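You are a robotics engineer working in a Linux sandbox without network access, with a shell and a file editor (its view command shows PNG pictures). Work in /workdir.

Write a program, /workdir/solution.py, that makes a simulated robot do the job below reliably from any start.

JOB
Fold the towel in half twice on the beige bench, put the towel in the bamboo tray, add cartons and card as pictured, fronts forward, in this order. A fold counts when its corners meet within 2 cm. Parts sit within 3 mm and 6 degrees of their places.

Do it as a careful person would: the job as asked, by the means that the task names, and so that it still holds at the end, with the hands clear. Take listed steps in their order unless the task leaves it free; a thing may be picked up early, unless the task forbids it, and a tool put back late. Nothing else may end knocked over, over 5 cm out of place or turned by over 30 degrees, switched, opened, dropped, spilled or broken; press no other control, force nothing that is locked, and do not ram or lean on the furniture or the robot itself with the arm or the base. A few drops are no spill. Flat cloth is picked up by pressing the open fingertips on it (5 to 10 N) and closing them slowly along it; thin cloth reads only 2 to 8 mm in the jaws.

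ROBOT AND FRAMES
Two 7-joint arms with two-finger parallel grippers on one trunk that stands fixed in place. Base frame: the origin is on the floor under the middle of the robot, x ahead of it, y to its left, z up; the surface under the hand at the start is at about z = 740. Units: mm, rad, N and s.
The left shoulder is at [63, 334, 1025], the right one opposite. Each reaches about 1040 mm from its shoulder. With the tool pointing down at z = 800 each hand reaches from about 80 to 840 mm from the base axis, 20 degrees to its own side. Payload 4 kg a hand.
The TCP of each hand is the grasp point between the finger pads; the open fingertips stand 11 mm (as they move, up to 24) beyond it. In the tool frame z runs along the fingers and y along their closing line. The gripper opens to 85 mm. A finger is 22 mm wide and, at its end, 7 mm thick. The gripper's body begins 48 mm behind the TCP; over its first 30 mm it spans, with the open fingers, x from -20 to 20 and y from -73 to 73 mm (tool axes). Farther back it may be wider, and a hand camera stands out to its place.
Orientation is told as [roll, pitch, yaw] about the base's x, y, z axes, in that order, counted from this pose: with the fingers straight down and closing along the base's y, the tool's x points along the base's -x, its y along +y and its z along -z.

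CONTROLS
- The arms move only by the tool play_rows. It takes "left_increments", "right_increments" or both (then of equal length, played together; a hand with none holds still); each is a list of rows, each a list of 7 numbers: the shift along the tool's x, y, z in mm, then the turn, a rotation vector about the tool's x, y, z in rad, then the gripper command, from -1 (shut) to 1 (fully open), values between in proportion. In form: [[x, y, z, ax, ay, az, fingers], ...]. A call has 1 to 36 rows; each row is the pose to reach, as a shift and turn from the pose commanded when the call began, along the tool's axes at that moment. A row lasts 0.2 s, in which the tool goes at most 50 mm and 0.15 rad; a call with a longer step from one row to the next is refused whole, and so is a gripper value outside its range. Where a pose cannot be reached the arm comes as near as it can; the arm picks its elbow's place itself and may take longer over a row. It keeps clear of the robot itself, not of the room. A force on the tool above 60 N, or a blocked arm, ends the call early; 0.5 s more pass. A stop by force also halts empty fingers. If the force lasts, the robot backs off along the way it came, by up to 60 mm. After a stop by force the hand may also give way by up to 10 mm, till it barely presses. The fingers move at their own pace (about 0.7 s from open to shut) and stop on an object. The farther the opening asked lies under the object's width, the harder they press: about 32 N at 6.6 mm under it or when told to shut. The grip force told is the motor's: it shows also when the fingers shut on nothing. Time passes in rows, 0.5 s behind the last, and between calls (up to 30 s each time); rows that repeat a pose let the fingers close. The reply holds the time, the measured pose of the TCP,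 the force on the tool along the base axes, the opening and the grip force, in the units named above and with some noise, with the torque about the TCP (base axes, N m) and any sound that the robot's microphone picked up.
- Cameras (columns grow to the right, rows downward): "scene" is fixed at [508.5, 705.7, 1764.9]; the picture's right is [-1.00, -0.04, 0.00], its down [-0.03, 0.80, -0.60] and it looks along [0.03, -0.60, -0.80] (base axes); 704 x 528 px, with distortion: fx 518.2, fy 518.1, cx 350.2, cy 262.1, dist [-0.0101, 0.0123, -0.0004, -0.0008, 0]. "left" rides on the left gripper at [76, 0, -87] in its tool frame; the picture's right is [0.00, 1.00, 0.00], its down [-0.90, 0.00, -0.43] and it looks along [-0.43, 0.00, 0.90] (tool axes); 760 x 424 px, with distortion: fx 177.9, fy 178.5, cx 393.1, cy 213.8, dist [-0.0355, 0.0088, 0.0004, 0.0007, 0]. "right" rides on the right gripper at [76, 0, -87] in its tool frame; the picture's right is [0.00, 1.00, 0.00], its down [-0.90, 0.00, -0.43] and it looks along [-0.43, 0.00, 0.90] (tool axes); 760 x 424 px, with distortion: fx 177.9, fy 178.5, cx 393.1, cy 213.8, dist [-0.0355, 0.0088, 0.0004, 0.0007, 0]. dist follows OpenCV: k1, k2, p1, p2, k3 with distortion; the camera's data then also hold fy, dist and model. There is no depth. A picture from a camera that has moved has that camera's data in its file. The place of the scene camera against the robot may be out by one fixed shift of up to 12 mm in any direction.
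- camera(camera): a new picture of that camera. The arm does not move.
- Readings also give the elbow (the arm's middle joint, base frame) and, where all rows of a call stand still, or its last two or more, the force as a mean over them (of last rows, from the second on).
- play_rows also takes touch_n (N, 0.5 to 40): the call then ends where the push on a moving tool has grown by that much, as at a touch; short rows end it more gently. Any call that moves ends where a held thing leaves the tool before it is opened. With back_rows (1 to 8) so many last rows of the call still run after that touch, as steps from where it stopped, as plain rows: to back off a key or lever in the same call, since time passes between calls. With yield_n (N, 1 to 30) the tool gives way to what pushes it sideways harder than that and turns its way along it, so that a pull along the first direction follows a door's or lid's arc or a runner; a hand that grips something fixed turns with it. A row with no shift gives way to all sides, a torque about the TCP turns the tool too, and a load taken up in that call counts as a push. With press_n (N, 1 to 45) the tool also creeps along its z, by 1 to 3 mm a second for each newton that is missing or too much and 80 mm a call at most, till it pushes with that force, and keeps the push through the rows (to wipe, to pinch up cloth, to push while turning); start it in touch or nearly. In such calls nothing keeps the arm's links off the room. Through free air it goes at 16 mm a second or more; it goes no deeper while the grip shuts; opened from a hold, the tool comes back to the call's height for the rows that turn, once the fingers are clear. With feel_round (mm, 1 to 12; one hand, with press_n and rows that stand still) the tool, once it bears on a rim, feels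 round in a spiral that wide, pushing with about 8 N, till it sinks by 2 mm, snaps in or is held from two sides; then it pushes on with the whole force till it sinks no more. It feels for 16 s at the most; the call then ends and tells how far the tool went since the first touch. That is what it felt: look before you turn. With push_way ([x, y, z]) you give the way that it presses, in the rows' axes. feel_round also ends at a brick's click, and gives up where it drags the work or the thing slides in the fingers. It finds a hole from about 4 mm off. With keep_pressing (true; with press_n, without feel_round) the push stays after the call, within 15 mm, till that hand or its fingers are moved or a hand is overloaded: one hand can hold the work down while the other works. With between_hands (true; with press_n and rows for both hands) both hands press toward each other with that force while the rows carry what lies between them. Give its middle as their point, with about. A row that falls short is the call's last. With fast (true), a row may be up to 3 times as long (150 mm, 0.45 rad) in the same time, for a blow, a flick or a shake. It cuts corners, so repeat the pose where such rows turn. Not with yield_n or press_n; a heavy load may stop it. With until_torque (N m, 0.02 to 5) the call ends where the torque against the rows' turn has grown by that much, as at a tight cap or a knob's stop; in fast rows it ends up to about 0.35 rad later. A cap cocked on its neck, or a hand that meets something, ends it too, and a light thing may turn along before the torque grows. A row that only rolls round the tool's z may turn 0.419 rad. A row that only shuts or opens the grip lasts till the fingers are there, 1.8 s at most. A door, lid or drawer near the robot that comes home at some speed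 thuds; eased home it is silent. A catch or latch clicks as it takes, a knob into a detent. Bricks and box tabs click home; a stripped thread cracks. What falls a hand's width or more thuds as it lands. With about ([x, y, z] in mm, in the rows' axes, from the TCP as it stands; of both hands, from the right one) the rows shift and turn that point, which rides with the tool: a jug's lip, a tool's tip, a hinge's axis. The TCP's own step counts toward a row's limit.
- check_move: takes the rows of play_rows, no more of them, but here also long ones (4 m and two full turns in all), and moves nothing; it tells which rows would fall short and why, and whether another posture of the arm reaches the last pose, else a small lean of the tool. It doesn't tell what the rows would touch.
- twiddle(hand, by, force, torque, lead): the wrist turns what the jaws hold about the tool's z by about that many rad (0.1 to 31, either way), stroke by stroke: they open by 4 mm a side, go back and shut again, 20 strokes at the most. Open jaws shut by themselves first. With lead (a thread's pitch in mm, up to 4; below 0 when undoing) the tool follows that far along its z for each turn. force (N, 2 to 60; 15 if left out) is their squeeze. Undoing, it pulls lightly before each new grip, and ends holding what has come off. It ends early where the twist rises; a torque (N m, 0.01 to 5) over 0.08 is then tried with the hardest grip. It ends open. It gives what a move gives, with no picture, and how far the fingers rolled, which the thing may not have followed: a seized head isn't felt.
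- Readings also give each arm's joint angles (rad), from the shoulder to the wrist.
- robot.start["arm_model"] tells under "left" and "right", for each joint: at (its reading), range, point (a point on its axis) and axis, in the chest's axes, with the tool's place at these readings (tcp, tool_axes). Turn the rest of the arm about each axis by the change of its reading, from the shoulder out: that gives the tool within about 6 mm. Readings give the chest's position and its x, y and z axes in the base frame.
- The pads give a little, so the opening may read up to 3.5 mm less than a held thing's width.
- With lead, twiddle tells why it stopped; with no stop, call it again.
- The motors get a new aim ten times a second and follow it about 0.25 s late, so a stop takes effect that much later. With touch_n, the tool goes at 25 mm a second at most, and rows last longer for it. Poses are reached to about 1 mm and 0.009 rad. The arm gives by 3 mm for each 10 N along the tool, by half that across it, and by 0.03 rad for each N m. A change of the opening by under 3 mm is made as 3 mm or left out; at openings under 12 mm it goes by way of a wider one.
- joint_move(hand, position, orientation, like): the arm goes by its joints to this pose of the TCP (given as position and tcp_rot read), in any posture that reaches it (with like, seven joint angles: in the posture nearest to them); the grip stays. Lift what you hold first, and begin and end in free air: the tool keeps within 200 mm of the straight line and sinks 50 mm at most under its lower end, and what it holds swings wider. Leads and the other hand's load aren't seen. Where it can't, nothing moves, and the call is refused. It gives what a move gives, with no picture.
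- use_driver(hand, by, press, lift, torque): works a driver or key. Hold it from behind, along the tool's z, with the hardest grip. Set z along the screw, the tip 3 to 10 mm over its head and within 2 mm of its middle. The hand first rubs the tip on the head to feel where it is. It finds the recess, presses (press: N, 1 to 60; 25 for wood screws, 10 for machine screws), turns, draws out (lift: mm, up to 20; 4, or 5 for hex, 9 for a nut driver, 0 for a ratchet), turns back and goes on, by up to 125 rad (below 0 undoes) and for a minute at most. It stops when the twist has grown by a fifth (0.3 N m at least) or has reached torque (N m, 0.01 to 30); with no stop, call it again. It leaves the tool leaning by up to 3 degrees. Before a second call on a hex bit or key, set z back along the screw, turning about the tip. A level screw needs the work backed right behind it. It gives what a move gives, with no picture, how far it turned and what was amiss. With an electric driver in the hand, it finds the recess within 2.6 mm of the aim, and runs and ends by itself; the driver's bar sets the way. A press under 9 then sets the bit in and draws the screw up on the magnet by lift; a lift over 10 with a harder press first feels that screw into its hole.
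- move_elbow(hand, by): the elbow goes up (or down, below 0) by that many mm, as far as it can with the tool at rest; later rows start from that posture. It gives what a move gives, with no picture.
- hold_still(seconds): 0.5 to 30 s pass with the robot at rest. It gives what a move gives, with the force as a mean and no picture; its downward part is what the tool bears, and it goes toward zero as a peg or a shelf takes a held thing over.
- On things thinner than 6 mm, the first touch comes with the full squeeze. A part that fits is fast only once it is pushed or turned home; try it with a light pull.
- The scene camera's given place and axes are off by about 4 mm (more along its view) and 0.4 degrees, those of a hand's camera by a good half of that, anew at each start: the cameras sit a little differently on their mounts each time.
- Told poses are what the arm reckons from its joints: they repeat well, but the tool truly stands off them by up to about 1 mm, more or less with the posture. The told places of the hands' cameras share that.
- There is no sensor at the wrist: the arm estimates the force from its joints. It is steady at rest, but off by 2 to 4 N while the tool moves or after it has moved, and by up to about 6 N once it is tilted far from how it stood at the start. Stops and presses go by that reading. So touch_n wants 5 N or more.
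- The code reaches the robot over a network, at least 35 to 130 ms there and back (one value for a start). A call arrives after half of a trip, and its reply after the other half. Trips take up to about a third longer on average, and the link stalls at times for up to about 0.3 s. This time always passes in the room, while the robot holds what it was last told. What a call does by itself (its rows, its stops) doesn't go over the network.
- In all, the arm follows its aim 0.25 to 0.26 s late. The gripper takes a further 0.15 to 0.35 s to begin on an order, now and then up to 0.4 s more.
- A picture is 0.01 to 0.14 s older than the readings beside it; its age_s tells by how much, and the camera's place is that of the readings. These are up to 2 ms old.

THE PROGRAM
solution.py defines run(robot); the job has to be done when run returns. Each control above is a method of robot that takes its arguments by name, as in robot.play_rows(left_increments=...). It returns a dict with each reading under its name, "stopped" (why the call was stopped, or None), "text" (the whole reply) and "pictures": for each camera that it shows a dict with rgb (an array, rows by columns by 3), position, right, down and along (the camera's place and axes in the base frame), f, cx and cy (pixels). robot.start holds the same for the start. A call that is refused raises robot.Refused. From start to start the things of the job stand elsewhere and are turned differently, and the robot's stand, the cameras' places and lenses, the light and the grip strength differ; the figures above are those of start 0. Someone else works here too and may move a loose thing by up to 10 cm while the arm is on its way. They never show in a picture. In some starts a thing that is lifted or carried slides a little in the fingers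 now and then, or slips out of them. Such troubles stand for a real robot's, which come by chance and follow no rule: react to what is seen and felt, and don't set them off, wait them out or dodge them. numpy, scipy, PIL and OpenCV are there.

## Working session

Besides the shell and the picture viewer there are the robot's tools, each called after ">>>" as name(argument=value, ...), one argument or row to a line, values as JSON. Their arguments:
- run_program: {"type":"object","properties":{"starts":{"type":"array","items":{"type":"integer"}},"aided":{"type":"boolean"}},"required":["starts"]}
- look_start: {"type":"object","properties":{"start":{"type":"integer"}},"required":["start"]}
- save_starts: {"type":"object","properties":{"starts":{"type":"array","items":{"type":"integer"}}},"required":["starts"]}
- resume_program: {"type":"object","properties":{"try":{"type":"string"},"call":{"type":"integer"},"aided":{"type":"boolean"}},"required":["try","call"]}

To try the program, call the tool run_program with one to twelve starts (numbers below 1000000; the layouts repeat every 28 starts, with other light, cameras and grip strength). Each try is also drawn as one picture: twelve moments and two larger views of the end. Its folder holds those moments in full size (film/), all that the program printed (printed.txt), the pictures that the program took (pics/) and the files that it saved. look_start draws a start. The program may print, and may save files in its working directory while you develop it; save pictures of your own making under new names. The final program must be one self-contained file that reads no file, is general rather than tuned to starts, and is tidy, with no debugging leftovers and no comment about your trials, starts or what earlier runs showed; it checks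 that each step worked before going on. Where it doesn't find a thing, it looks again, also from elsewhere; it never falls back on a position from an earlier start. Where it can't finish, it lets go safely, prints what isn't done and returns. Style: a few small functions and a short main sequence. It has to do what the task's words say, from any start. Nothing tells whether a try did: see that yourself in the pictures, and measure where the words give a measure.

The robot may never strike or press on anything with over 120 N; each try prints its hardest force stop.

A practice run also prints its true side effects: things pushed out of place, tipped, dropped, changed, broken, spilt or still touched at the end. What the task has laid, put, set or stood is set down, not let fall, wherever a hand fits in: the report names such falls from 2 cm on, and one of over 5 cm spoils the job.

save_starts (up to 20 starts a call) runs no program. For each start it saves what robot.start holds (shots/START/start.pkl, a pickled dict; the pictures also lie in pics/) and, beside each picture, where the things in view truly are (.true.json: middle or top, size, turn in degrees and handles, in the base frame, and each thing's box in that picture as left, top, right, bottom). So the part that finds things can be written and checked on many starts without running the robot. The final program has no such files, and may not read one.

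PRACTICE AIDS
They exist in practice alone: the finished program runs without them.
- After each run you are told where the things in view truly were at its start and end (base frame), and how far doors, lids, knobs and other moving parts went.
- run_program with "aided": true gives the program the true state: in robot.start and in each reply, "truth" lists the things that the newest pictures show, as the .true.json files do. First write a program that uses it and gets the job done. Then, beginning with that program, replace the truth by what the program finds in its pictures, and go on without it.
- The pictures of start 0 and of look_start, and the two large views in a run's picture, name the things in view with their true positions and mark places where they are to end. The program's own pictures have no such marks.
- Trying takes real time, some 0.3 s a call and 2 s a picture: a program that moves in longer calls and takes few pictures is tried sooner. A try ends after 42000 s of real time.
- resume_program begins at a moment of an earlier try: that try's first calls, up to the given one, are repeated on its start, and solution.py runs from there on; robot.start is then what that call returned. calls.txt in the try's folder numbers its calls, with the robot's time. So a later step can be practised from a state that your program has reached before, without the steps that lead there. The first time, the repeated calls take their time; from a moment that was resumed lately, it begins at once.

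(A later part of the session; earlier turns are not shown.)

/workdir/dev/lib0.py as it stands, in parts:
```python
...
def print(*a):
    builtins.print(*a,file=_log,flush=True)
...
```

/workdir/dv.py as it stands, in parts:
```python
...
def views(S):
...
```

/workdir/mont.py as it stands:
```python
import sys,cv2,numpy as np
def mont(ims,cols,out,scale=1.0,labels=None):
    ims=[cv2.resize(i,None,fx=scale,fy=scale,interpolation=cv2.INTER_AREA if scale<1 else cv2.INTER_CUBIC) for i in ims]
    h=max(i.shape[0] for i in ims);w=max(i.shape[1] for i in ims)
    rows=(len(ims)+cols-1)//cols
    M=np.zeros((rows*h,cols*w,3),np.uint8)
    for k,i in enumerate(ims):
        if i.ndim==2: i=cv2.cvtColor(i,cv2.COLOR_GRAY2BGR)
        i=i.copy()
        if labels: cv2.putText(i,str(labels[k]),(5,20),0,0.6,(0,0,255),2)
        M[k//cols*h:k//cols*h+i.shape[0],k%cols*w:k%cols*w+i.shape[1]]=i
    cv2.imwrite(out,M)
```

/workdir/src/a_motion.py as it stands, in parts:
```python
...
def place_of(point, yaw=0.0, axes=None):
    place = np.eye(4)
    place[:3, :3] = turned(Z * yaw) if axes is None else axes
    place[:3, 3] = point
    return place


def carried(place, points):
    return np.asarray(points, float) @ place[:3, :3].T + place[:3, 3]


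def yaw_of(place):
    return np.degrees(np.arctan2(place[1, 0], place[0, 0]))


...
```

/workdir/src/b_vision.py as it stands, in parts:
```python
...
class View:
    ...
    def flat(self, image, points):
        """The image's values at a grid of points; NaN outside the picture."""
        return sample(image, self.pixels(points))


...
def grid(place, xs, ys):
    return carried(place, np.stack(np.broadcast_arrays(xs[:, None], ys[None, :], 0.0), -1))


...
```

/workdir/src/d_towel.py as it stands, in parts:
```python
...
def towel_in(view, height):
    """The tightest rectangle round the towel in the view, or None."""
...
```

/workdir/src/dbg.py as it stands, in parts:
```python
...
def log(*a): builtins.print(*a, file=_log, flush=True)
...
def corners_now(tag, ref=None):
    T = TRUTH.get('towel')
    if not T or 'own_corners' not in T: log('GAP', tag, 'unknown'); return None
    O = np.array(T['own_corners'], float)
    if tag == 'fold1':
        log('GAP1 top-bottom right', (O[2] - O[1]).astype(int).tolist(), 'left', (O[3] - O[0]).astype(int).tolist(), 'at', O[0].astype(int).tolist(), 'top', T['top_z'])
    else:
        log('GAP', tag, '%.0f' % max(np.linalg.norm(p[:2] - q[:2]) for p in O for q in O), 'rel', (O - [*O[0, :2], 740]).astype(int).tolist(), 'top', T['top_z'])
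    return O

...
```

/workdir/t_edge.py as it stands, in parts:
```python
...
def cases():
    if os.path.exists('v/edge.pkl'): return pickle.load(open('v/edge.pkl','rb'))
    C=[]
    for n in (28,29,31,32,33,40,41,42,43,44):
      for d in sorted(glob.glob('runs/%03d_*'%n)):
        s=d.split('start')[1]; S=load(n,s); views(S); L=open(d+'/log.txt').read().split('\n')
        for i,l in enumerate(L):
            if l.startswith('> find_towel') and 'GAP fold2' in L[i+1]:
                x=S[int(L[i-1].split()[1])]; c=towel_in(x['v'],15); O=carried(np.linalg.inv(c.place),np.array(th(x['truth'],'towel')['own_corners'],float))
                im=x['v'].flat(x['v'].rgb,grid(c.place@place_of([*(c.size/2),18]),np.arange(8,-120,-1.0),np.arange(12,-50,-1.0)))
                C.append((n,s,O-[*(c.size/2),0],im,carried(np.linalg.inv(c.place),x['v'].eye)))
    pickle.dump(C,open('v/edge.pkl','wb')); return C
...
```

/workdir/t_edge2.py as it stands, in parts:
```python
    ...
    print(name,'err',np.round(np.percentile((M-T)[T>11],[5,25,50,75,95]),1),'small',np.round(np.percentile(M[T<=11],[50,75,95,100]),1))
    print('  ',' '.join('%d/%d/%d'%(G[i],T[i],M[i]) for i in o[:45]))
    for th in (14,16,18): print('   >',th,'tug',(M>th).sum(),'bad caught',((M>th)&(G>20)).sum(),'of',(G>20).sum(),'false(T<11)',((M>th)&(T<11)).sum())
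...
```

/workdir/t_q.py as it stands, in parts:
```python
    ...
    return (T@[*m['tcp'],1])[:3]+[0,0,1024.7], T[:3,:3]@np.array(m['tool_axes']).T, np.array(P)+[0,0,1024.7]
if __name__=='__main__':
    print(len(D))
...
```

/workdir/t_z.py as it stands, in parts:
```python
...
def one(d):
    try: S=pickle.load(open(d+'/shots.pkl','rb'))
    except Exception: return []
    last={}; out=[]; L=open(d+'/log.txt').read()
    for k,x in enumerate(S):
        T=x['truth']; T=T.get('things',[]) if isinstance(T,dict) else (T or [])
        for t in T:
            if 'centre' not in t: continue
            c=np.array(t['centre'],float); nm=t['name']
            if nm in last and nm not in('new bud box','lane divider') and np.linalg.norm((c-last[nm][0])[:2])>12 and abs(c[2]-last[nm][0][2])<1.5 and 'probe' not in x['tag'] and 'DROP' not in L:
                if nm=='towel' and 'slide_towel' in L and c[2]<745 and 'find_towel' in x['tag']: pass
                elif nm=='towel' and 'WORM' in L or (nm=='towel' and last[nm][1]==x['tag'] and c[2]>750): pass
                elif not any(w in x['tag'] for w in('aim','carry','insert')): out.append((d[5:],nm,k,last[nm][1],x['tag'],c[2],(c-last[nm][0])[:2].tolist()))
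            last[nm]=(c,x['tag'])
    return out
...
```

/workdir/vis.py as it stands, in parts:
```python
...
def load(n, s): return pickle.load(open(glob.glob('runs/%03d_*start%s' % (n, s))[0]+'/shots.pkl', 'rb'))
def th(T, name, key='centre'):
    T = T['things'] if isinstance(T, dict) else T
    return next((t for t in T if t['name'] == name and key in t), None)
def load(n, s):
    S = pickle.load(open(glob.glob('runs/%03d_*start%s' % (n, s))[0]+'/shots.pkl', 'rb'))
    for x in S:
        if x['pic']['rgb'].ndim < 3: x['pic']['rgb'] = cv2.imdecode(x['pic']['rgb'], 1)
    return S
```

View /workdir/v/a.png

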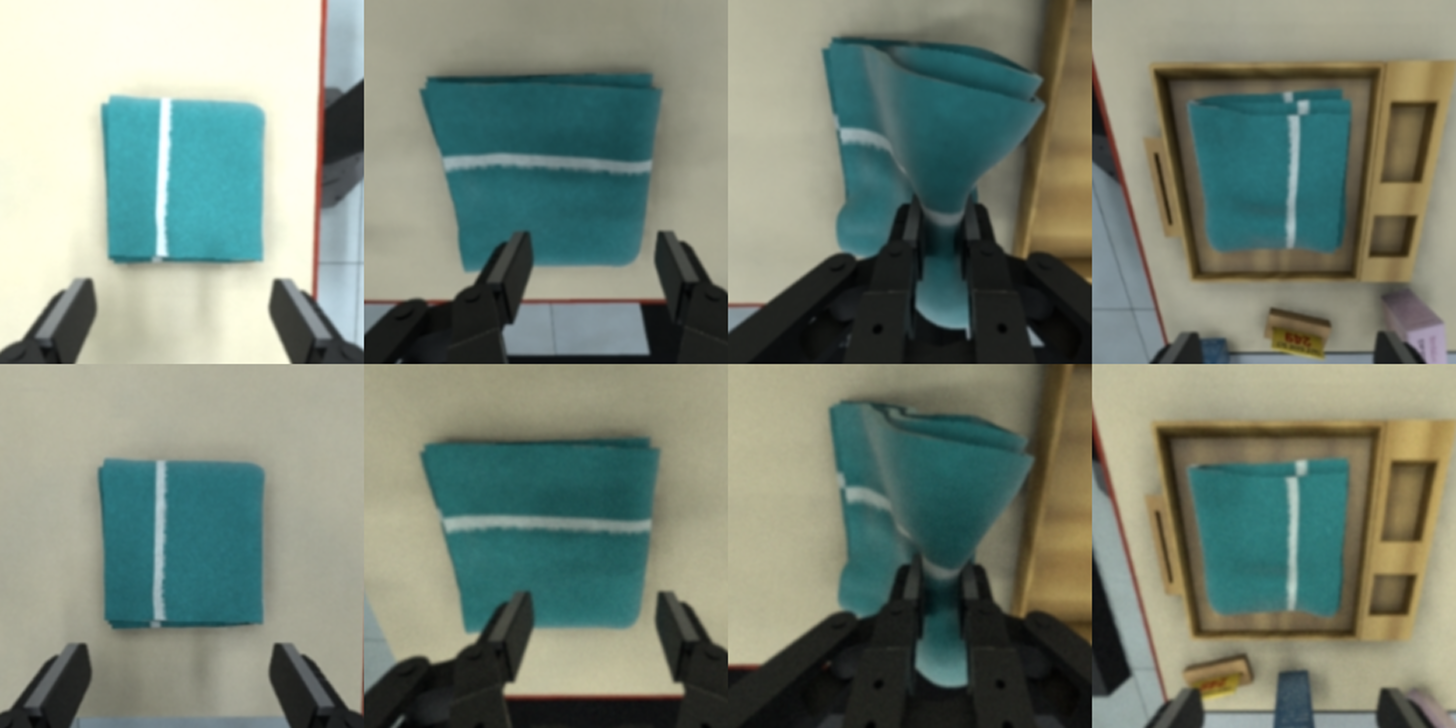

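```bash
cd /workdir && cat > t_edge3.py <<'E'
from dv import *
import glob,pickle,os
from multiprocessing import Pool
def one(d):
    n=int(d.split('/')[1][:3]); s=d.split('start')[1]; S=load(n,s); L=open(d+'/log.txt').read().split('\n'); C=[]
    k=None
    for l in L:
        if l.startswith('  pic'): k=int(l.split()[1])
        if l.startswith('> lies_in = True') and S[k]['tag']=='view:lookout':
            views(S[:k+1]); x=S[k]; c=towel_in(x['v'],22); O=carried(np.linalg.inv(c.place),np.array(th(x['truth'],'towel')['own_corners'],float))
            im=x['v'].flat(x['v'].rgb,grid(c.place@place_of([*(c.size/2),24]),np.arange(8,-120,-1.0),np.arange(12,-50,-1.0)))
            C.append((n,s,O-[*(c.size/2),0],im,c.size,yaw_of(c.place))); break
    return C
def cases():
    if not os.path.exists('v/edge3.pkl'):
        pickle.dump(sum(Pool(6).map(one,sorted(sum([glob.glob('runs/%03d_*'%n) for n in (31,32,33,40,41,42,43,44,45,46,47,48)],[]))),[]),open('v/edge3.pkl','wb'))
    return pickle.load(open('v/edge3.pkl','rb'))
def meas(im,r0=18,r1=44,th=0.07,k=4):
    p=np.log(im[r0:r1,:,1:].sum(2)).mean(0)[12:46]
    rise=p[k:]-p[:-k]
    c=np.nonzero((rise[1:-1]>th)&(rise[1:-1]>=np.maximum(rise[:-2],rise[2:])))[0]
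    return c[-1]+1+k/2 if len(c) else 0
if __name__=='__main__':
    C=cases(); C.sort(key=lambda c:c[2][1,1]-c[2][:,1].max()); print(len(C),np.percentile([c[4] for c in C],[0,50,100],axis=0)); ims=[]
    T=np.array([c[2][:,1].max()-c[2][1,1] for c in C]); G=np.array([max(np.linalg.norm(p[:2]-q[:2]) for p in c[2] for q in c[2]) for c in C])
    for th_ in (.04,.07):
        M=np.array([meas(c[3],th=th_) for c in C]); print(' '.join('%d/%d/%d'%(G[i],T[i],M[i]) for i in range(40))); print(np.percentile(M-T,[0,5,25,50,75,95,100]),[(int(G[i]),int(T[i]),M[i]) for i in range(40,len(C)) if G[i]>18 or M[i]>16])
    for n,s,O,im,*_ in C[:16]+C[16::7][:16]:
        g=np.nan_to_num(im[...,::-1]); g=(g*170/np.median(g[20:,40:,1])).clip(0,255).astype('u1').copy()
        cv2.putText(g,'%d'%(O[:,1].max()-O[1,1]),(36,122),0,.4,(0,0,255),1); ims.append(g)
    ims+=[ims[0]*0]*(-len(ims)%16)
    cv2.imwrite('v/a.png',cv2.resize(np.vstack([np.hstack(ims[k:k+16]) for k in range(0,len(ims),16)]),None,fx=1.4,fy=1.4,interpolation=cv2.INTER_CUBIC))
E
python3 t_edge3.py
```

```text
110 [[165.03 139.  ]
 [171.37 170.59]
 [190.   187.  ]]
30/29/23 29/27/29 25/23/11 23/22/23 27/22/24 21/21/21 22/21/28 21/20/23 19/18/30 19/18/23 19/18/25 19/17/29 22/17/18 16/16/21 17/16/29 16/16/28 18/16/18 17/16/28 16/15/18 15/15/24 15/15/27 15/15/18 16/15/16 19/15/27 16/15/20 15/15/18 15/15/26 15/15/26 15/14/21 15/14/21 15/14/21 14/14/18 14/14/16 14/14/24 14/14/17 14/14/17 14/14/17 14/14/23 14/14/15 14/14/26
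[-12.     0.91   3.     6.3   10.    12.55  15.  ] [(14, 14, np.float64(18.0)), (14, 14, np.float64(22.0)), (14, 14, np.float64(24.0)), (14, 13, np.float64(23.0)), (14, 13, np.float64(20.0)), (14, 13, np.float64(17.0)), (13, 13, np.float64(21.0)), (13, 13, np.float64(23.0)), (13, 13, np.float64(19.0)), (13, 13, np.float64(23.0)), (13, 13, np.float64(18.0)), (13, 13, np.float64(25.0)), (13, 13, np.float64(25.0)), (13, 13, np.float64(26.0)), (13, 13, np.float64(23.0)), (13, 13, np.float64(25.0)), (16, 13, np.float64(20.0)), (17, 12, np.float64(20.0)), (13, 12, np.float64(18.0)), (13, 12, np.float64(20.0)), (16, 12, np.float64(19.0)), (13, 12, np.float64(21.0)), (12, 12, np.float64(22.0)), (12, 12, np.float64(21.0)), (12, 12, np.float64(21.0)), (12, 12, np.float64(23.0)), (12, 12, np.float64(22.0)), (12, 12, np.float64(20.0)), (12, 12, np.float64(23.0)), (13, 12, np.float64(21.0)), (11, 11, np.float64(17.0)), (12, 11, np.float64(22.0)), (12, 11, np.float64(18.0)), (18, 11, np.float64(23.0)), (11, 11, np.float64(20.0)), (11, 11, np.float64(19.0)), (13, 9, np.float64(21.0)), (9, 9, np.float64(17.0)), (16, 7, np.float64(22.0)), (12, 7, np.float64(21.0)), (14, 3, np.float64(17.0)), (10, 3, np.float64(18.0)), (25, 1, np.float64(3.0))]
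30/29/4 29/27/29 25/23/11 23/22/23 27/22/24 21/21/21 22/21/16 21/20/23 19/18/30 19/18/23 19/18/25 19/17/29 22/17/18 16/16/21 17/16/29 16/16/28 18/16/18 17/16/28 16/15/18 15/15/24 15/15/27 15/15/18 16/15/16 19/15/12 16/15/20 15/15/18 15/15/26 15/15/26 15/14/21 15/14/21 15/14/21 14/14/18 14/14/16 14/14/24 14/14/17 14/14/17 14/14/17 14/14/23 14/14/15 14/14/26
[-25.62  -4.55   2.03   5.     9.03  12.    15.  ] [(14, 14, np.float64(18.0)), (14, 14, np.float64(22.0)), (14, 14, np.float64(24.0)), (14, 13, np.float64(23.0)), (14, 13, np.float64(20.0)), (14, 13, np.float64(17.0)), (13, 13, np.float64(21.0)), (13, 13, np.float64(23.0)), (13, 13, np.float64(19.0)), (13, 13, np.float64(23.0)), (13, 13, np.float64(18.0)), (13, 13, np.float64(25.0)), (13, 13, np.float64(26.0)), (13, 13, np.float64(23.0)), (17, 12, np.float64(20.0)), (13, 12, np.float64(18.0)), (13, 12, np.float64(20.0)), (16, 12, np.float64(19.0)), (13, 12, np.float64(21.0)), (12, 12, np.float64(21.0)), (12, 12, np.float64(21.0)), (12, 12, np.float64(23.0)), (12, 12, np.float64(20.0)), (12, 12, np.float64(23.0)), (13, 12, np.float64(21.0)), (11, 11, np.float64(17.0)), (12, 11, np.float64(22.0)), (12, 11, np.float64(18.0)), (18, 11, np.float64(23.0)), (11, 11, np.float64(20.0)), (13, 9, np.float64(21.0)), (9, 9, np.float64(17.0)), (14, 3, np.float64(17.0)), (10, 3, np.float64(18.0)), (25, 1, np.float64(0.0))]
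```

View /workdir/v/a.png

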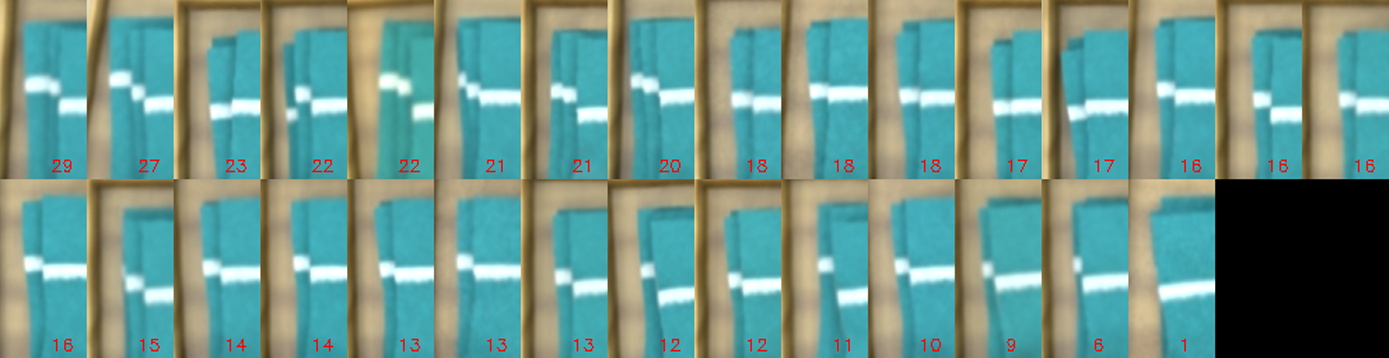

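```bash
cd /workdir && sed -i "s/c=towel_in(x\['v'\],22);/c=Cloth(tray_in(x['v'].without(),place_of([*(x['pose']['right'][:2]-[20,-60]),740])),np.array([150.,170.]),1,None);/" t_edge3.py && rm v/edge3.pkl && cat > t_edge4.py <<'E'
import t_edge,t_edge3,numpy as np
def meas(im,th,k=4,r0=20,r1=42):
    P=im[r0:r1,2:58]; teal=(P[...,1]-P[...,0]).mean(0); outer=np.argmax(teal>teal[-1]/2)
    p=np.log(P[...,1:].sum(2)).mean(0); rise=p[k:]-p[:-k]
    e=(rise[1:-1]>th)&(rise[1:-1]>=np.maximum(rise[:-2],rise[2:]))
    return max(np.flatnonzero(e)+1+k//2-outer,default=0)
for name,C in (('tray',t_edge3.cases()),('bench',t_edge.cases())):
    C.sort(key=lambda c:c[2][1,1]-c[2][:,1].max())
    T=np.array([c[2][:,1].max()-c[2][1,1] for c in C]); G=np.array([max(np.linalg.norm(p[:2]-q[:2]) for p in c[2] for q in c[2]) for c in C])
    print(name,np.percentile([c[2][1,:2] for c in C],[0,5,50,95,100],axis=0).T)
    for th,k in ((.03,4),(.045,4),(.06,4)):
        M=np.array([meas(c[3],th,k) for c in C]); print(th,' '.join('%d/%d/%d'%(G[i],T[i],M[i]) for i in range(22))); print('   ',np.percentile((M-T)[T>10],[0,5,25,50,75,95,100]),[(int(G[i]),int(T[i]),int(M[i])) for i in range(22,len(C)) if M[i]>16])
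E
python3 t_edge4.py
```

```text
tray [[-18.91  -9.9   -2.05   3.87   5.16]
 [-34.24 -24.25 -17.96  -6.95   0.5 ]]
0.03 30/29/26 29/29/26 25/23/19 23/23/18 27/21/21 21/21/16 22/21/18 21/21/19 19/18/16 19/18/17 19/17/16 22/17/16 19/17/15 16/16/12 16/16/14 16/15/14 17/15/14 18/15/14 16/15/13 16/15/13 16/15/12 15/15/13
    [-6.01 -4.   -2.51 -2.   -1.98 -0.99  0.  ] []
0.045 30/29/26 29/29/26 25/23/19 23/23/18 27/21/21 21/21/16 22/21/18 21/21/19 19/18/16 19/18/17 19/17/16 22/17/16 19/17/15 16/16/12 16/16/14 16/15/14 17/15/14 18/15/14 16/15/13 16/15/13 16/15/12 15/15/13
    [-6.01 -4.   -2.51 -2.   -1.98 -0.99  0.  ] []
0.06 30/29/26 29/29/26 25/23/19 23/23/18 27/21/21 21/21/16 22/21/18 21/21/19 19/18/16 19/18/17 19/17/16 22/17/16 19/17/15 16/16/12 16/16/14 16/15/14 17/15/14 18/15/14 16/15/13 16/15/13 16/15/12 15/15/13
    [-6.01 -4.   -2.51 -2.   -1.98 -0.99  0.  ] []
bench [[-20.63 -14.1   -7.5   -3.48  -2.5 ]
 [-26.67 -20.18 -11.84  -4.13  -2.4 ]]
0.03 30/26/21 27/25/24 24/24/22 25/22/21 24/21/20 24/21/21 22/20/17 21/19/12 21/19/17 20/19/17 19/19/17 21/19/16 19/19/16 19/18/15 20/18/16 18/18/14 18/17/14 18/17/15 18/17/14 19/17/15 19/17/14 27/17/11
    [-7.47 -6.03 -3.62 -3.   -2.03 -0.82 27.33] [(17, 16, 23), (17, 16, 26), (14, 14, 25), (25, 10, 38), (11, 9, 18), (23, 9, 35), (13, 9, 39), (16, 9, 39), (10, 8, 38), (9, 7, 38), (18, 7, 34), (12, 6, 37), (15, 6, 36), (14, 6, 35), (12, 6, 35), (11, 5, 37), (21, 5, 36), (13, 3, 34), (10, 3, 35), (22, 3, 34), (29, 2, 30), (18, 2, 33), (23, 1, 32)]
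0.045 30/26/21 27/25/24 24/24/22 25/22/21 24/21/20 24/21/21 22/20/17 21/19/12 21/19/17 20/19/17 19/19/17 21/19/16 19/19/16 19/18/15 20/18/16 18/18/14 18/17/14 18/17/15 18/17/14 19/17/15 19/17/14 27/17/11
    [-7.47 -6.1  -3.84 -3.   -2.08 -1.09 -0.49] [(11, 5, 37), (29, 2, 30), (23, 1, 32)]
0.06 30/26/21 27/25/24 24/24/22 25/22/21 24/21/20 24/21/21 22/20/17 21/19/12 21/19/17 20/19/17 19/19/17 21/19/16 19/19/16 19/18/15 20/18/16 18/18/14 18/17/14 18/17/15 18/17/14 19/17/15 19/17/14 27/17/11
    [-7.47 -6.1  -3.84 -3.   -2.08 -1.09 -0.49] [(23, 1, 32)]
```

```bash
cd /workdir; ls; ls src dev; wc -l src/*; cat build.sh
```

```text
__pycache__
build.sh
dev
dv.py
fits.py
g.sh
k.sh
logs.sh
mont.py
ms.py
order.sh
pics
r.sh
runs
shots
show.py
solution.py
src
start0
t_a.py
t_b.py
t_bl.py
t_c.py
t_d.py
t_e.py
t_edge.py
t_edge2.py
t_edge3.py
t_edge4.py
t_f.py
t_faces.py
t_g.py
t_h.py
t_i.py
t_j.py
t_k.py
t_m.py
t_o1.py
t_q.py
t_s.py
t_seat.py
t_st.py
t_sv.py
t_top.py
t_x.py
t_z.py
tw.py
v
vis.py
xf.py
dev:
a_motion_v3.py
a_motion_v7.py
b_vision_v7.py
c_things_v2.py
c_things_v3.py
c_things_v7.py
cur.py
d_towel_v1.py
d_towel_v2.py
d_towel_v3.py
d_towel_v4.py
d_towel_v5.py
d_towel_v6.py
d_towel_v7.py
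dbg_v7.py
drop.py
e1.py
e10.py
e2.py
e3.py
e4.py
e5.py
e6.py
e7.py
e8.py
e9.py
e_items_v1.py
e_items_v2.py
e_items_v3.py
e_items_v7.py
f1.py
f2.py
f_main_v7.py
full.py
g1.py
g2.py
g3.py
g4.py
g5.py
g6.py
g7.py
h1.py
h2.py
h3.py
it.py
k1.py
k2.py
k3.py
k4.py
lib0.py
s1.py
s2.py
tw.py
tw2.py
xfer.py

src:
a_motion.py
b_vision.py
c_things.py
d_towel.py
dbg.py
e_items.py
f_main.py
  193 src/a_motion.py
  149 src/b_vision.py
  162 src/c_things.py
  274 src/d_towel.py
  122 src/dbg.py
  270 src/e_items.py
   27 src/f_main.py
 1197 total
#!/bin/bash
cat src/[a-f]_*.py src/dbg.py dev/$1.py > solution.py; rm -f /tmp/variant_*; python3 -m pyflakes solution.py 2>/dev/null; python3 -c "import ast;ast.parse(open('solution.py').read())"
```

```bash
cd /workdir; cat src/a_*.py src/b_*.py src/c_*.py
```

```text
"""Fold a towel twice, lay it in the tray, then stand two cartons and a price card in the tray."""
import copy
from collections import namedtuple
from contextlib import suppress

import cv2
import numpy as np
from scipy.spatial.transform import Rotation

X, Y, Z = np.eye(3)
BENCH = 740.0
CLEAR = 915.0
SHOULDER = {'left': np.array([63.0, 334.0, 1025.0]), 'right': np.array([63.0, -334.0, 1025.0])}
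SIDE = {'left': 1, 'right': -1}
PARKED = {'left': [400.0, 540.0, 1040.0], 'right': [400.0, -500.0, 1040.0]}
UNTWISTED = [-0.55, 0.25, 0.0, 1.65, 0.0, 1.25, 2.1]
WRIST_BACK = 310.0
FULL_REACH = 728.0
FINGERS_DOWN = np.diag([-1.0, 1.0, -1.0])


class Trouble(Exception):
    """A step that did not work."""


# ---------------------------------------------------------------- moving the arms
# A pose is [x, y, z, yaw, lean about base x, lean about base y, opening], in mm and degrees.
# A place is a 4 x 4 matrix.

def at(point, z):
    return np.array([point[0], point[1], z], float)


def heading(yaw):
    return np.array([np.cos(np.radians(yaw)), np.sin(np.radians(yaw)), 0.0])


def turned(degrees):
    return Rotation.from_rotvec(degrees, degrees=True).as_matrix()


def nearest_turn(angle, to, period=360.0):
    return angle - period * np.round((angle - to) / period)


def axes_of(pose):
    return turned([pose[4], pose[5], 0]) @ turned(Z * pose[3]) @ FINGERS_DOWN


def pose_of(point, yaw, opening, lean=(0, 0), tip=(0, 0, 0)):
    """The pose that puts the tool's point `tip` at `point`."""
    pose = np.array([*point, yaw, lean[0], lean[1], opening], float)
    pose[:3] -= axes_of(pose) @ tip
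    return pose


def changed(pose, by=(0, 0, 0), z=None, opening=None):
    pose = np.array(pose, float)
    pose[:3] += by
    pose[2] = pose[2] if z is None else z
    pose[6] = pose[6] if opening is None else opening
    return pose


def place_of(point, yaw=0.0, axes=None):
    place = np.eye(4)
    place[:3, :3] = turned(Z * yaw) if axes is None else axes
    place[:3, 3] = point
    return place


def carried(place, points):
    return np.asarray(points, float) @ place[:3, :3].T + place[:3, 3]


def yaw_of(place):
    return np.degrees(np.arctan2(place[1, 0], place[0, 0]))


def tilt_of(place):
    return np.degrees(np.arctan2(np.linalg.norm(place[:2, 2]), place[2, 2]))


def tool_place(pose):
    return place_of(pose[:3], axes=axes_of(pose))


def tool_pose(hand, place, opening, last_joint=0.0):
    """The pose for a place of the tool, its yaw wound as that angle of the last joint has it."""
    axes = place[:3, :3] @ FINGERS_DOWN
    normal = np.cross(Z, axes[:, 2])
    lean = normal / max(np.linalg.norm(normal), 1e-9) * np.degrees(np.arctan2(np.linalg.norm(normal), axes[2, 2]))
    outward = place[:3, 3] - SHOULDER[hand]
    wound = np.degrees(np.arctan2(outward[1], outward[0]) + SIDE[hand] * (np.pi - last_joint))
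    return np.array([*place[:3, 3], nearest_turn(yaw_of(turned(-lean) @ axes), wound), lean[0], lean[1], opening])


def to_wrist(hand, pose):
    return pose[:3] - WRIST_BACK * axes_of(pose)[:, 2] - SHOULDER[hand]


def stretch(hand, poses):
    return max(np.linalg.norm(to_wrist(hand, pose)) for pose in poses)


def within_reach(hand, pose, reach=FULL_REACH):
    """The pose, drawn level toward the shoulder as far as the arm's length asks."""
    wrist = to_wrist(hand, pose)
    spare = np.sqrt(reach ** 2 - wrist[2] ** 2) / np.linalg.norm(wrist[:2])
    return changed(pose, by=at(wrist, 0) * min(0.0, spare - 1))


class Arms:
    """Moves the hands through lists of poses and keeps the newest readings."""

    def __init__(self, robot):
        self.robot, self.reading = robot, dict(robot.start)
        self.opening = {hand: 85.0 for hand in SIDE}
        self.mount, self.gain = {}, {}

    def pose(self, hand):
        axes = Rotation.from_euler('xyz', self.reading[hand + '_tcp_rot']).as_matrix() @ FINGERS_DOWN
        place = place_of(self.reading[hand + '_position'], axes=axes)
        return tool_pose(hand, place, self.opening[hand], self.reading[hand + '_joint angles'][6])

    def width(self, hand):
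        return self.reading[hand + '_gripper_width']

    def play(self, paths, step=45.0, **options):
        """Takes each hand through its poses; returns why the move ended early, or None."""
        rows = {hand: [self.pose(hand)] for hand in paths}
        for leg in zip(*paths.values()):
            spans = [goal - rows[hand][-1] for hand, goal in zip(paths, leg)]
            count = max(max(np.linalg.norm(s[:3]) / step, np.linalg.norm(s[3:6]) / 7.0, 1) for s in spans)
            for hand, goal in zip(paths, leg):
                rows[hand] += list(np.linspace(rows[hand][-1], goal, int(np.ceil(count)) + 1)[1:])
        for first in range(1, len(rows[hand]), 36):
            part = {hand: [within_reach(hand, pose) for pose in path[first:first + 36]] for hand, path in rows.items()}
            try:
                self.reading.update(self.robot.play_rows(
                    **{hand + '_increments': self._increments(hand, path) for hand, path in part.items()}, **options))
            except self.robot.Refused as refusal:
                return str(refusal)
            self.opening.update({hand: path[-1][6] for hand, path in part.items()})
            if self.reading['stopped']:
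                return self.reading['stopped']
            if 'press_n' not in options and any(np.abs(self.pose(hand) - path[-1]).max() > 20 for hand, path in part.items()):
                return 'a pose was not reached'
        return None

    def _increments(self, hand, path):
        now = self.pose(hand)
        back = axes_of(now).T
        return [[*(back @ (pose[:3] - now[:3])).tolist(), *Rotation.from_matrix(back @ axes_of(pose)).as_rotvec().tolist(),
                 float(np.clip(pose[6] / 42.5 - 1, -1, 1))] for pose in path]

    def both(self, paths, **options):
        why = self.play(paths, **options)
        if why:
            raise Trouble(why)

    def move(self, hand, *poses, **options):
        self.both({hand: poses}, **options)

    def feel(self, hand, pose):
        """Moves slowly toward the pose, till the tool touches something; tells whether it did."""
        return self.play({hand: [pose]}, step=5, touch_n=6) is not None

    def grip(self, hand, opening):
        self.move(hand, changed(self.pose(hand), opening=opening))

    def travel(self, hand, pose):
        """Takes an empty hand up, over everything on the bench, and down to the pose."""
        now = self.pose(hand)
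        self.move(hand, changed(now, z=max(now[2], CLEAR)), changed(pose, z=max(pose[2], CLEAR)), pose)

    def park(self, hand):
        """Lifts an empty hand, draws it back and untwists the arm, so that no joint is near its end."""
        now, point = self.pose(hand), PARKED[hand]
        self.play({hand: [changed(now, z=point[2]), np.array([*point, *now[3:]])]})
        with suppress(self.robot.Refused):
            self.reading.update(self.robot.joint_move(hand=hand, position=point, orientation=[0, 0, SIDE[hand] * np.pi / 2], like=UNTWISTED))

    def picture(self, camera):
        return self.robot.camera(camera=camera)['pictures'][camera]

    def view(self, hand):
        picture, pose = self.picture(hand), self.pose(hand)
        if hand not in self.mount and self.width(hand) > 84:
            self.mount.update(camera_mount(hand, picture, pose))
        if hand not in self.gain:
            self.gain.update(white_balance(hand, View(picture, pose)))
        return View(picture, pose, self.mount.get(hand), self.width(hand), self.gain.get(hand, 1))


# ---------------------------------------------------------------- pictures
# A shape is a list of (shade, points, closed): a convex body or an open chain of edges, inside
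# which the named shade is stronger than outside.

def block(xs, ys, zs):
    return np.array([[x, y, z] for x in xs for y in ys for z in zs], float)


SHADES = {
    'dark': lambda r, g, b: -(r + g + b) / 3,
    'teal': lambda r, g, b: g - r,
    'blue': lambda r, g, b: b - r,
    'pink': lambda r, g, b: 1.5 * (r + b - 2 * g),
    'yellow': lambda r, g, b: 200 * (g - b) / (g + b + 30),
    'bamboo': lambda r, g, b: 250 * (r - b) / (r + b + 30),
}
BEIGE = np.array([1, 1, 0.895])
# Colours by log(red / green), log(blue / green) and the brightest channel.
COLOURS = {
    'teal': lambda r, b, top: (r < -0.5) & (b < 0.02 - 0.2 * r) & (b > -0.15) & (top > 25),
    'blue': lambda r, b, top: (r < -0.15) & (b > 0.03 - 0.25 * r) & (top > 30),
    'pink': lambda r, b, top: (r + b > 0.075) & (r > -0.04) & (b > -0.05) & (b < 0.24) & (top > 55),
    'yellow': lambda r, b, top: (b < -0.5 - 1.2 * np.maximum(r, 0)) & (r > -0.15) & (top > 50),
    'bamboo': lambda r, b, top: (r > 0.03) & (b < -0.24) & (r < 0.5) & (top > 40),
    'red': lambda r, b, top: (r > 0.55) & (b < 0.3) & (top > 50),
}


class View:
    """A picture freed of distortion, with the place of its camera."""

    def __init__(self, picture, pose=None, mount=None, width=85.0, gain=1):
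        self.lens = np.array([[picture['f'], 0, picture['cx']], [0, picture['fy'], picture['cy']], [0, 0, 1]])
        rgb = cv2.GaussianBlur(np.float32(picture['rgb']) * np.float32(gain), (0, 0), 0.7)
        self.rgb = sample(rgb, cv2.initUndistortRectifyMap(self.lens, np.array(picture['dist'], float), None, self.lens,
                                                           rgb.shape[1::-1], cv2.CV_32FC2)[0])
        self.axes = np.array([picture['right'], picture['down'], picture['along']], float)
        self.eye = np.array(picture['position'], float) if mount is None else carried(tool_place(pose), mount)
        finger = np.vstack([block((-12, 12), (width / 2 - 1, width / 2 + 10), (22 - width ** 2 / 600, -10)),
                            block((-20, 20), (width / 4, width / 2 + 45), (-48,))])
        bodies = [finger, finger * [1, -1, 1], block((-20, 20), (-73, 73), (-48, -78))]
        self.gripper = [] if pose is None else [carried(tool_place(pose), body) for body in bodies]

    def without(self, *bodies):
        """The view with the gripper and the given convex bodies blanked out."""
        view = copy.copy(self)
        view.rgb = self.rgb.copy()
        for body in (*self.gripper, *bodies):
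            outline = cv2.convexHull(np.clip(self.pixels(body), -3000, 3000).round().astype(np.int32))
            cv2.fillConvexPoly(view.rgb, outline, (np.nan,) * 3)
        return view

    def pixels(self, points):
        seen = (points - self.eye) @ self.axes.T @ self.lens.T
        return seen[..., :2] / np.maximum(seen[..., 2:], 1.0)

    def point(self, pixel, z):
        ray = self.axes.T @ np.linalg.solve(self.lens, [*pixel, 1.0])
        return self.eye + ray * (z - self.eye[2]) / min(ray[2], -1e-6)

    def shade(self, name):
        return SHADES[name](*cv2.split(self.rgb))

    def colour(self, name):
        r, g, b = cv2.split(self.rgb + 1)
        return COLOURS[name](np.log(r / g), np.log(b / g), np.maximum(np.maximum(r, g), b)) + 0 * g

    def flat(self, image, points):
        """The image's values at a grid of points; NaN outside the picture."""
        return sample(image, self.pixels(points))


def sample(image, pixels):
    return cv2.remap(image, pixels.astype(np.float32), None, cv2.INTER_LINEAR, borderValue=(np.nan,) * 3)


def grid(place, xs, ys):
    return carried(place, np.stack(np.broadcast_arrays(xs[:, None], ys[None, :], 0.0), -1))


def edge_marks(view, part, place, reach):
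    """Points on a part's outline, its normals in the picture, and the nearest matching edges there."""
    shade, points, closed = part
    pixels = view.pixels(carried(place, points))
    order = list(cv2.convexHull(pixels.astype(np.float32), returnPoints=False).ravel()) if closed else list(range(len(points)))
    marks, normals = [], []
    for a, b in zip(order, order[1:] + order[:closed]):
        count = int(np.clip(np.linalg.norm(pixels[b] - pixels[a]) / 3, 8, 24))
        normal = (pixels[b] - pixels[a])[::-1] * [1, -1]
        normal *= np.sign(normal @ (pixels[a] - pixels.mean(axis=0))) / (np.linalg.norm(normal) + 1e-9)
        marks += list(np.linspace(points[a], points[b], 2 * count + 1)[1::2])
        normals += [normal] * count
    marks, normals = np.array(marks), np.array(normals)
    start = view.pixels(carried(place, marks))
    steps = np.arange(-reach - 1.5, reach + 1.6, 0.5)
    profile = np.nan_to_num(sample(view.shade(shade), start[:, None] + steps[:, None] * normals[:, None]), nan=1e4)
    drop = profile[:, :-4] - profile[:, 4:]
    peaks = drop[:, 1:-1] * (drop[:, 1:-1] >= np.maximum(drop[:, :-2], drop[:, 2:]))
    best = 1 + np.argmax(peaks * (1 - 0.4 * np.abs(steps[3:-3]) / reach), axis=1)
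    before, peak, after = (drop[np.arange(len(best)), best + k] for k in (-1, 0, 1))
    visible = profile.max(axis=1) < 1e4
    found = visible & (peaks.max(axis=1) > 6)
    offset = steps[2:-2][best] + 0.25 * found * (before - after) / np.minimum(before - 2 * peak + after, -1e-6)
    return marks, normals, start + offset[:, None] * normals, found * np.sqrt(np.clip(peak / 20, 0, 1)), visible


def fit(views, shape, place, play, reaches=(7, 4, 2.5, 2)):
    """Moves a shape onto its edges, with the given play (mm and degrees, in its own axes).

    Returns the place and the share of the visible outline that lies on an edge."""
    def moved(change):
        return place @ place_of(change[:3], axes=turned(change[3:]))

    def misses(change):
        return np.concatenate([((view.pixels(carried(moved(change), marks)) - aims) * normals).sum(axis=1)
                               for view, (marks, normals, aims, _, _) in matches])

    change, play = np.zeros(6), np.maximum(play, 1e-3)
    for reach in reaches:
        matches = [(view, edge_marks(view, part, moved(change), reach)) for view in views for part in shape]
        strength, visible = (np.concatenate([match[k] for _, match in matches]) for k in (3, 4))
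        for _ in range(5):
            miss = np.where(strength > 0, misses(change), 0)
            slopes = np.stack([misses(change + step) - misses(change - step) for step in np.eye(6) * 0.05], 1) * 10
            weight = strength / (1 + (4 * miss / reach) ** 2)
            change -= np.linalg.solve(slopes.T @ (weight[:, None] * slopes) + np.diag(1 / play ** 2),
                                      slopes.T @ (weight * miss) + change / play ** 2)
    return moved(change), np.mean((strength > 0) & (np.abs(misses(change)) < 1.2)) / max(np.mean(visible), 0.3)


PAD = np.array([[-11.6, 43.3, -23], [-11.6, 42.6, 8], [10.4, 42.6, 8], [10.4, 49.6, 8], [10.4, 49.6, 1]])
FINGERS = [('dark', PAD * [1, side, 1], False) for side in (1, -1)]


def camera_mount(hand, picture, pose):
    """{hand: where its camera sits in the tool frame}, from where it sees the open fingers; empty if it doesn't."""
    view = View(picture)
    tool, share = fit([view], FINGERS, tool_place(pose), (2, 2, 2, 0, 0, 0), (16, 10, 6, 4, 2.5, 2))
    return {hand: tool[:3, :3].T @ (view.eye - tool[:3, 3])} if share > 0.75 else {}


def white_balance(hand, view):
    """{hand: the gains that give the bench its own colour in that camera}; empty if the view shows too little of it."""
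    rgb = view.flat(view.without().rgb, grid(place_of(Z * BENCH), np.arange(480, 1000, 8), np.arange(-300, 550, 8))) + 1
    tint = rgb / rgb[..., 1:2] / BEIGE
    bench = (rgb[..., 1] > 90) & (np.abs(tint - 1).max(axis=2) < 0.17)
    return {hand: 1 / np.median(tint[bench], axis=0)} if bench.sum() > 300 else {}


# ---------------------------------------------------------------- finding the tray, the cartons and the card
# The tray's origin is under the middle of the towel's compartment, x toward the pockets. An item's
# origin is the middle of its foot, x along its width, and its front faces -y.

TRAY = [('bamboo', block((-104.4, 170), (-105.2, 105.6), (0, 29)), True),
        ('bamboo', np.array([[-108, -49.7, 24.6], [-127.4, -49.7, 24.6], [-127.4, 49.7, 24.6], [-108, 49.7, 24.6]]), False),
        ('dark', block((113, 160.8), (-74, -25.9), (29.8,)), True),
        ('dark', block((115, 158.8), (7.2, 76.6), (29.8,)), True),
        ('dark', block((-120.2, -115.3), (-36.4, 36.4), (24.6,)), True)]
TRAY_FLOOR = 5.0


class Item:
    """`sunk`: how deep it sits in its seat, `hold`: how far under its top it is gripped,
    `rest`: the height of its foot and how much of it is hidden where it is found."""

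    def __init__(self, name, colour, size, seat, sunk, hold, rest=(0, 0)):
        self.name, self.colour, self.size = name, colour, np.array(size, float)
        self.sunk, self.hold, self.rest = sunk, hold, rest
        self.seat = place_of([*seat, TRAY_FLOOR], -90)

    def corners(self, hidden=0):
        width, depth, height = self.size
        return block((-width / 2, width / 2), (-depth / 2, depth / 2), (hidden, height))

    def shape(self, hidden=0):
        return [(self.colour, self.corners(hidden), True)]

    def sideways(self):
        item = copy.copy(self)
        item.size = self.size[[1, 0, 2]]
        return item

    def upright(self):
        return [place_of(Z * (BENCH + self.rest[0]), yaw) for yaw in range(0, 180, 10)]

    def fallen(self):
        """Ways to lean or lie, on the bench or on the tray: tipped about y, with x upward."""
        turns = [turned(Z * yaw) @ turned(-Y * tilt) for tilt in (0, 25, 50, 72, 90) for yaw in range(0, 360, 15)]
        return [place_of(Z * (BENCH + raised - min(self.corners() @ axes[2])), axes=axes) for axes in turns for raised in (0, 26)]


WASH = Item('blue carton', 'blue', (44, 44, 135), (137, -51.2), sunk=25, hold=27)
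CREAM = Item('pink carton', 'pink', (66, 40, 90), (137.4, 40.6), sunk=25, hold=26)
CARD = Item('price card', 'yellow', (70, 3, 62), (-117.7, -0.8), sunk=20, hold=10, rest=(5, 17))
ITEMS = [WASH, CREAM, CARD]


def tray_guesses(view):
    """The likeliest places of the tray: a rim of wood with none around it."""
    xs, ys, across = np.arange(150, 950, 4.0), np.arange(-650, 350, 4.0), np.arange(-220, 221, 4.0)
    wood = np.nan_to_num(view.flat(view.colour('bamboo'), grid(place_of(Z * (BENCH + 25)), xs, ys)))
    tries = []
    for yaw in range(-32, 33, 4):
        x, y, _ = grid(place_of([0, 0, 0], -yaw), across, across).transpose(2, 0, 1)
        beyond = np.maximum(np.abs(x - 32) - 138, np.abs(y) - 106)
        rim, around = (beyond < 0) & ((beyond > -20) | (x > 100)), (beyond > 4) & (beyond < 24)
        score = cv2.filter2D(wood, -1, (rim / rim.sum() - around / around.sum()).astype(np.float32), borderType=cv2.BORDER_CONSTANT)
        row, column = np.unravel_index(np.argmax(score), score.shape)
        tries.append((score[row, column], place_of([xs[row], ys[column], BENCH], yaw)))
    return [place for _, place in sorted(tries, key=lambda each: -each[0])[:4]]


def tray_in(view, guess=None):
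    """The tray's place in the view, or None."""
    def fitted(place):
        return fit([view], TRAY, place, (10, 10, 0.5, 0, 0, 4), (9, 6, 4, 2.5, 2))

    fits = [] if guess is None else [fitted(guess)]
    if not fits or fits[0][1] < 0.7:
        fits += [fitted(fitted(place)[0]) for place in tray_guesses(view)]
    place, share = max(fits, key=lambda each: each[1])
    return place if share > 0.5 else None


def centroid(outline):
    moments = cv2.moments(outline)
    return np.array([moments['m10'], moments['m01']]) / max(moments['m00'], 1e-9)


def sightings(view, item, postures):
    """Where the view shows the item's colour in its outline, as (overlap, place), best first."""
    def matched(blob, place):
        middle = carried(place, corners).mean(axis=0)
        aim = view.point(centroid(blob), middle[2])
        for _ in range(3):
            place = place_of(aim - middle) @ place
            outline = cv2.convexHull(view.pixels(carried(place, corners)).astype(np.float32))
            middle = view.point(centroid(outline), middle[2])
        common = cv2.intersectConvexConvex(outline, blob)[0]
        return common / (cv2.contourArea(outline) + cv2.contourArea(blob) - common), place

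    corners = item.corners(item.rest[1])
    mask = cv2.morphologyEx(np.nan_to_num(view.colour(item.colour)), cv2.MORPH_CLOSE, np.ones((3, 3)))
    contours = cv2.findContours(mask.astype(np.uint8), cv2.RETR_EXTERNAL, cv2.CHAIN_APPROX_SIMPLE)[0]
    found = []
    for blob in [cv2.convexHull(contour).astype(np.float32) for contour in contours if cv2.contourArea(contour) > 25]:
        x, y, _ = view.point(centroid(blob), BENCH + 40)
        if 200 < x < 1000 and abs(y) < 700:
            found.append(max((matched(blob, place) for place in postures), key=lambda each: each[0]))
    return sorted(found, key=lambda each: -each[0])


def likely_places(view, item, tray, fallen=False):
    """The good sightings near the tray: of fallen cartons before the picture board, of standing items outside the rim."""
    def possible(place):
        x, y, _ = carried(np.linalg.inv(tray) @ place, Z * item.size[2] / 2)
        return abs(y) < 350 and (x < 350 if fallen else abs(x - 32) > 138 or abs(y) > 106)

    return [place for overlap, place in sightings(view, item, item.fallen() if fallen else item.upright())
            if overlap > 0.33 and possible(place)]


def standing(views, item, place):
    return fit(views, item.shape(item.rest[1]), place, (8, 8, 0.3, 0, 0, 8))


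def levelled(item, place):
    """A fallen carton and its place, turned about its length so that its x points upward and its y is level."""
    turn = max((0, 90, 180, 270), key=lambda turn: place[2, :3] @ heading(turn) - 0.05 * bool(turn % 180))
    across = at(place[:3, :3] @ heading(turn + 90), 0)
    axes = Rotation.align_vectors([across / np.linalg.norm(across), place[:3, 2]], [Y, Z], [1e3, 1])[0].as_matrix()
    half = Z * item.size[2] / 2
    return item.sideways() if turn % 180 else item, place_of(carried(place, half) - axes @ half, axes=axes)


# Print on the cartons' tops, as (weight, half width, nearest y, farthest y): the pink carton's dark
# date line, and the blue carton's white name and the dark thumb notch at its front edge.
TOP_PRINT = {CREAM: [(-2, 17, -9, -4), (1, 17, -13, -11), (1, 17, -2, 0)],
             WASH: [(2, 11, -1.5, 1.5), (-1, 11, 4, 7), (-1, 11, -7, -4),
                    (-2.5, 2.5, -16.7, -15.7), (1.25, 2.5, -14, -13), (1.25, 2.5, -19.7, -18.7),
                    (2.5, 14, -16.7, -15.7), (-1.25, 14, -14, -13), (-1.25, 14, -19.7, -18.7)]}


def front_scores(view, item, place, turns):
    """For each turn of the place, how much the view speaks for the item's front facing its -y."""
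    scores = []
    for turn in turns:
        frame = place @ place_of(Z * item.size[2], turn)
        if item is CARD:
            facing = frame[:3, 1] @ (view.eye - frame[:3, 3]) / np.linalg.norm(view.eye - frame[:3, 3])
            face = grid(frame @ place_of(-Z * 24, axes=turned(X * 90)), np.arange(-25, 26), np.arange(-16, 17))
            red, green, _ = cv2.split(view.flat(view.rgb, face) + 10)
            printed = np.std(np.log(red / green))
            scores.append(-np.sign(facing) * np.clip(printed - 0.06, -0.06, 0.06) * (abs(facing) > 0.4))
        else:
            bright = np.log(view.rgb.max(axis=2) + 5)
            scores.append(max(sum(weight * np.mean(view.flat(bright, grid(frame, np.linspace(-half, half, 15), np.linspace(near, far, 4) + slack)))
                                  for weight, half, near, far in TOP_PRINT[item]) for slack in (-0.8, 0, 0.8)))
    return np.nan_to_num(scores)


def top_score(view, item, place):
    """How much a lying carton's upper face speaks for this end being its top: heading there, bar code at the foot."""
    (width, depth, height), blue = item.size, item.colour == 'blue'
    face = grid(place @ place_of([width / 2, 0, height], axes=turned(Y * 90)), np.arange(height), np.arange(4 - depth / 2, depth / 2 - 3))
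    bright = np.nan_to_num(np.log(view.flat(view.rgb, face)[..., :2].sum(axis=2) + 5))
    ink = cv2.morphologyEx(bright, cv2.MORPH_TOPHAT if blue else cv2.MORPH_BLACKHAT, np.ones((17, 1))).mean(axis=1)
    coloured = view.flat(view.colour(item.colour), face)[-int(0.27 * height):-int(0.18 * height), 4:-4].mean()
    return (ink[10:19].mean() - 2 * ink[21:25].mean() if blue else ink[6:13].mean()) + (coloured < 0.4)
```

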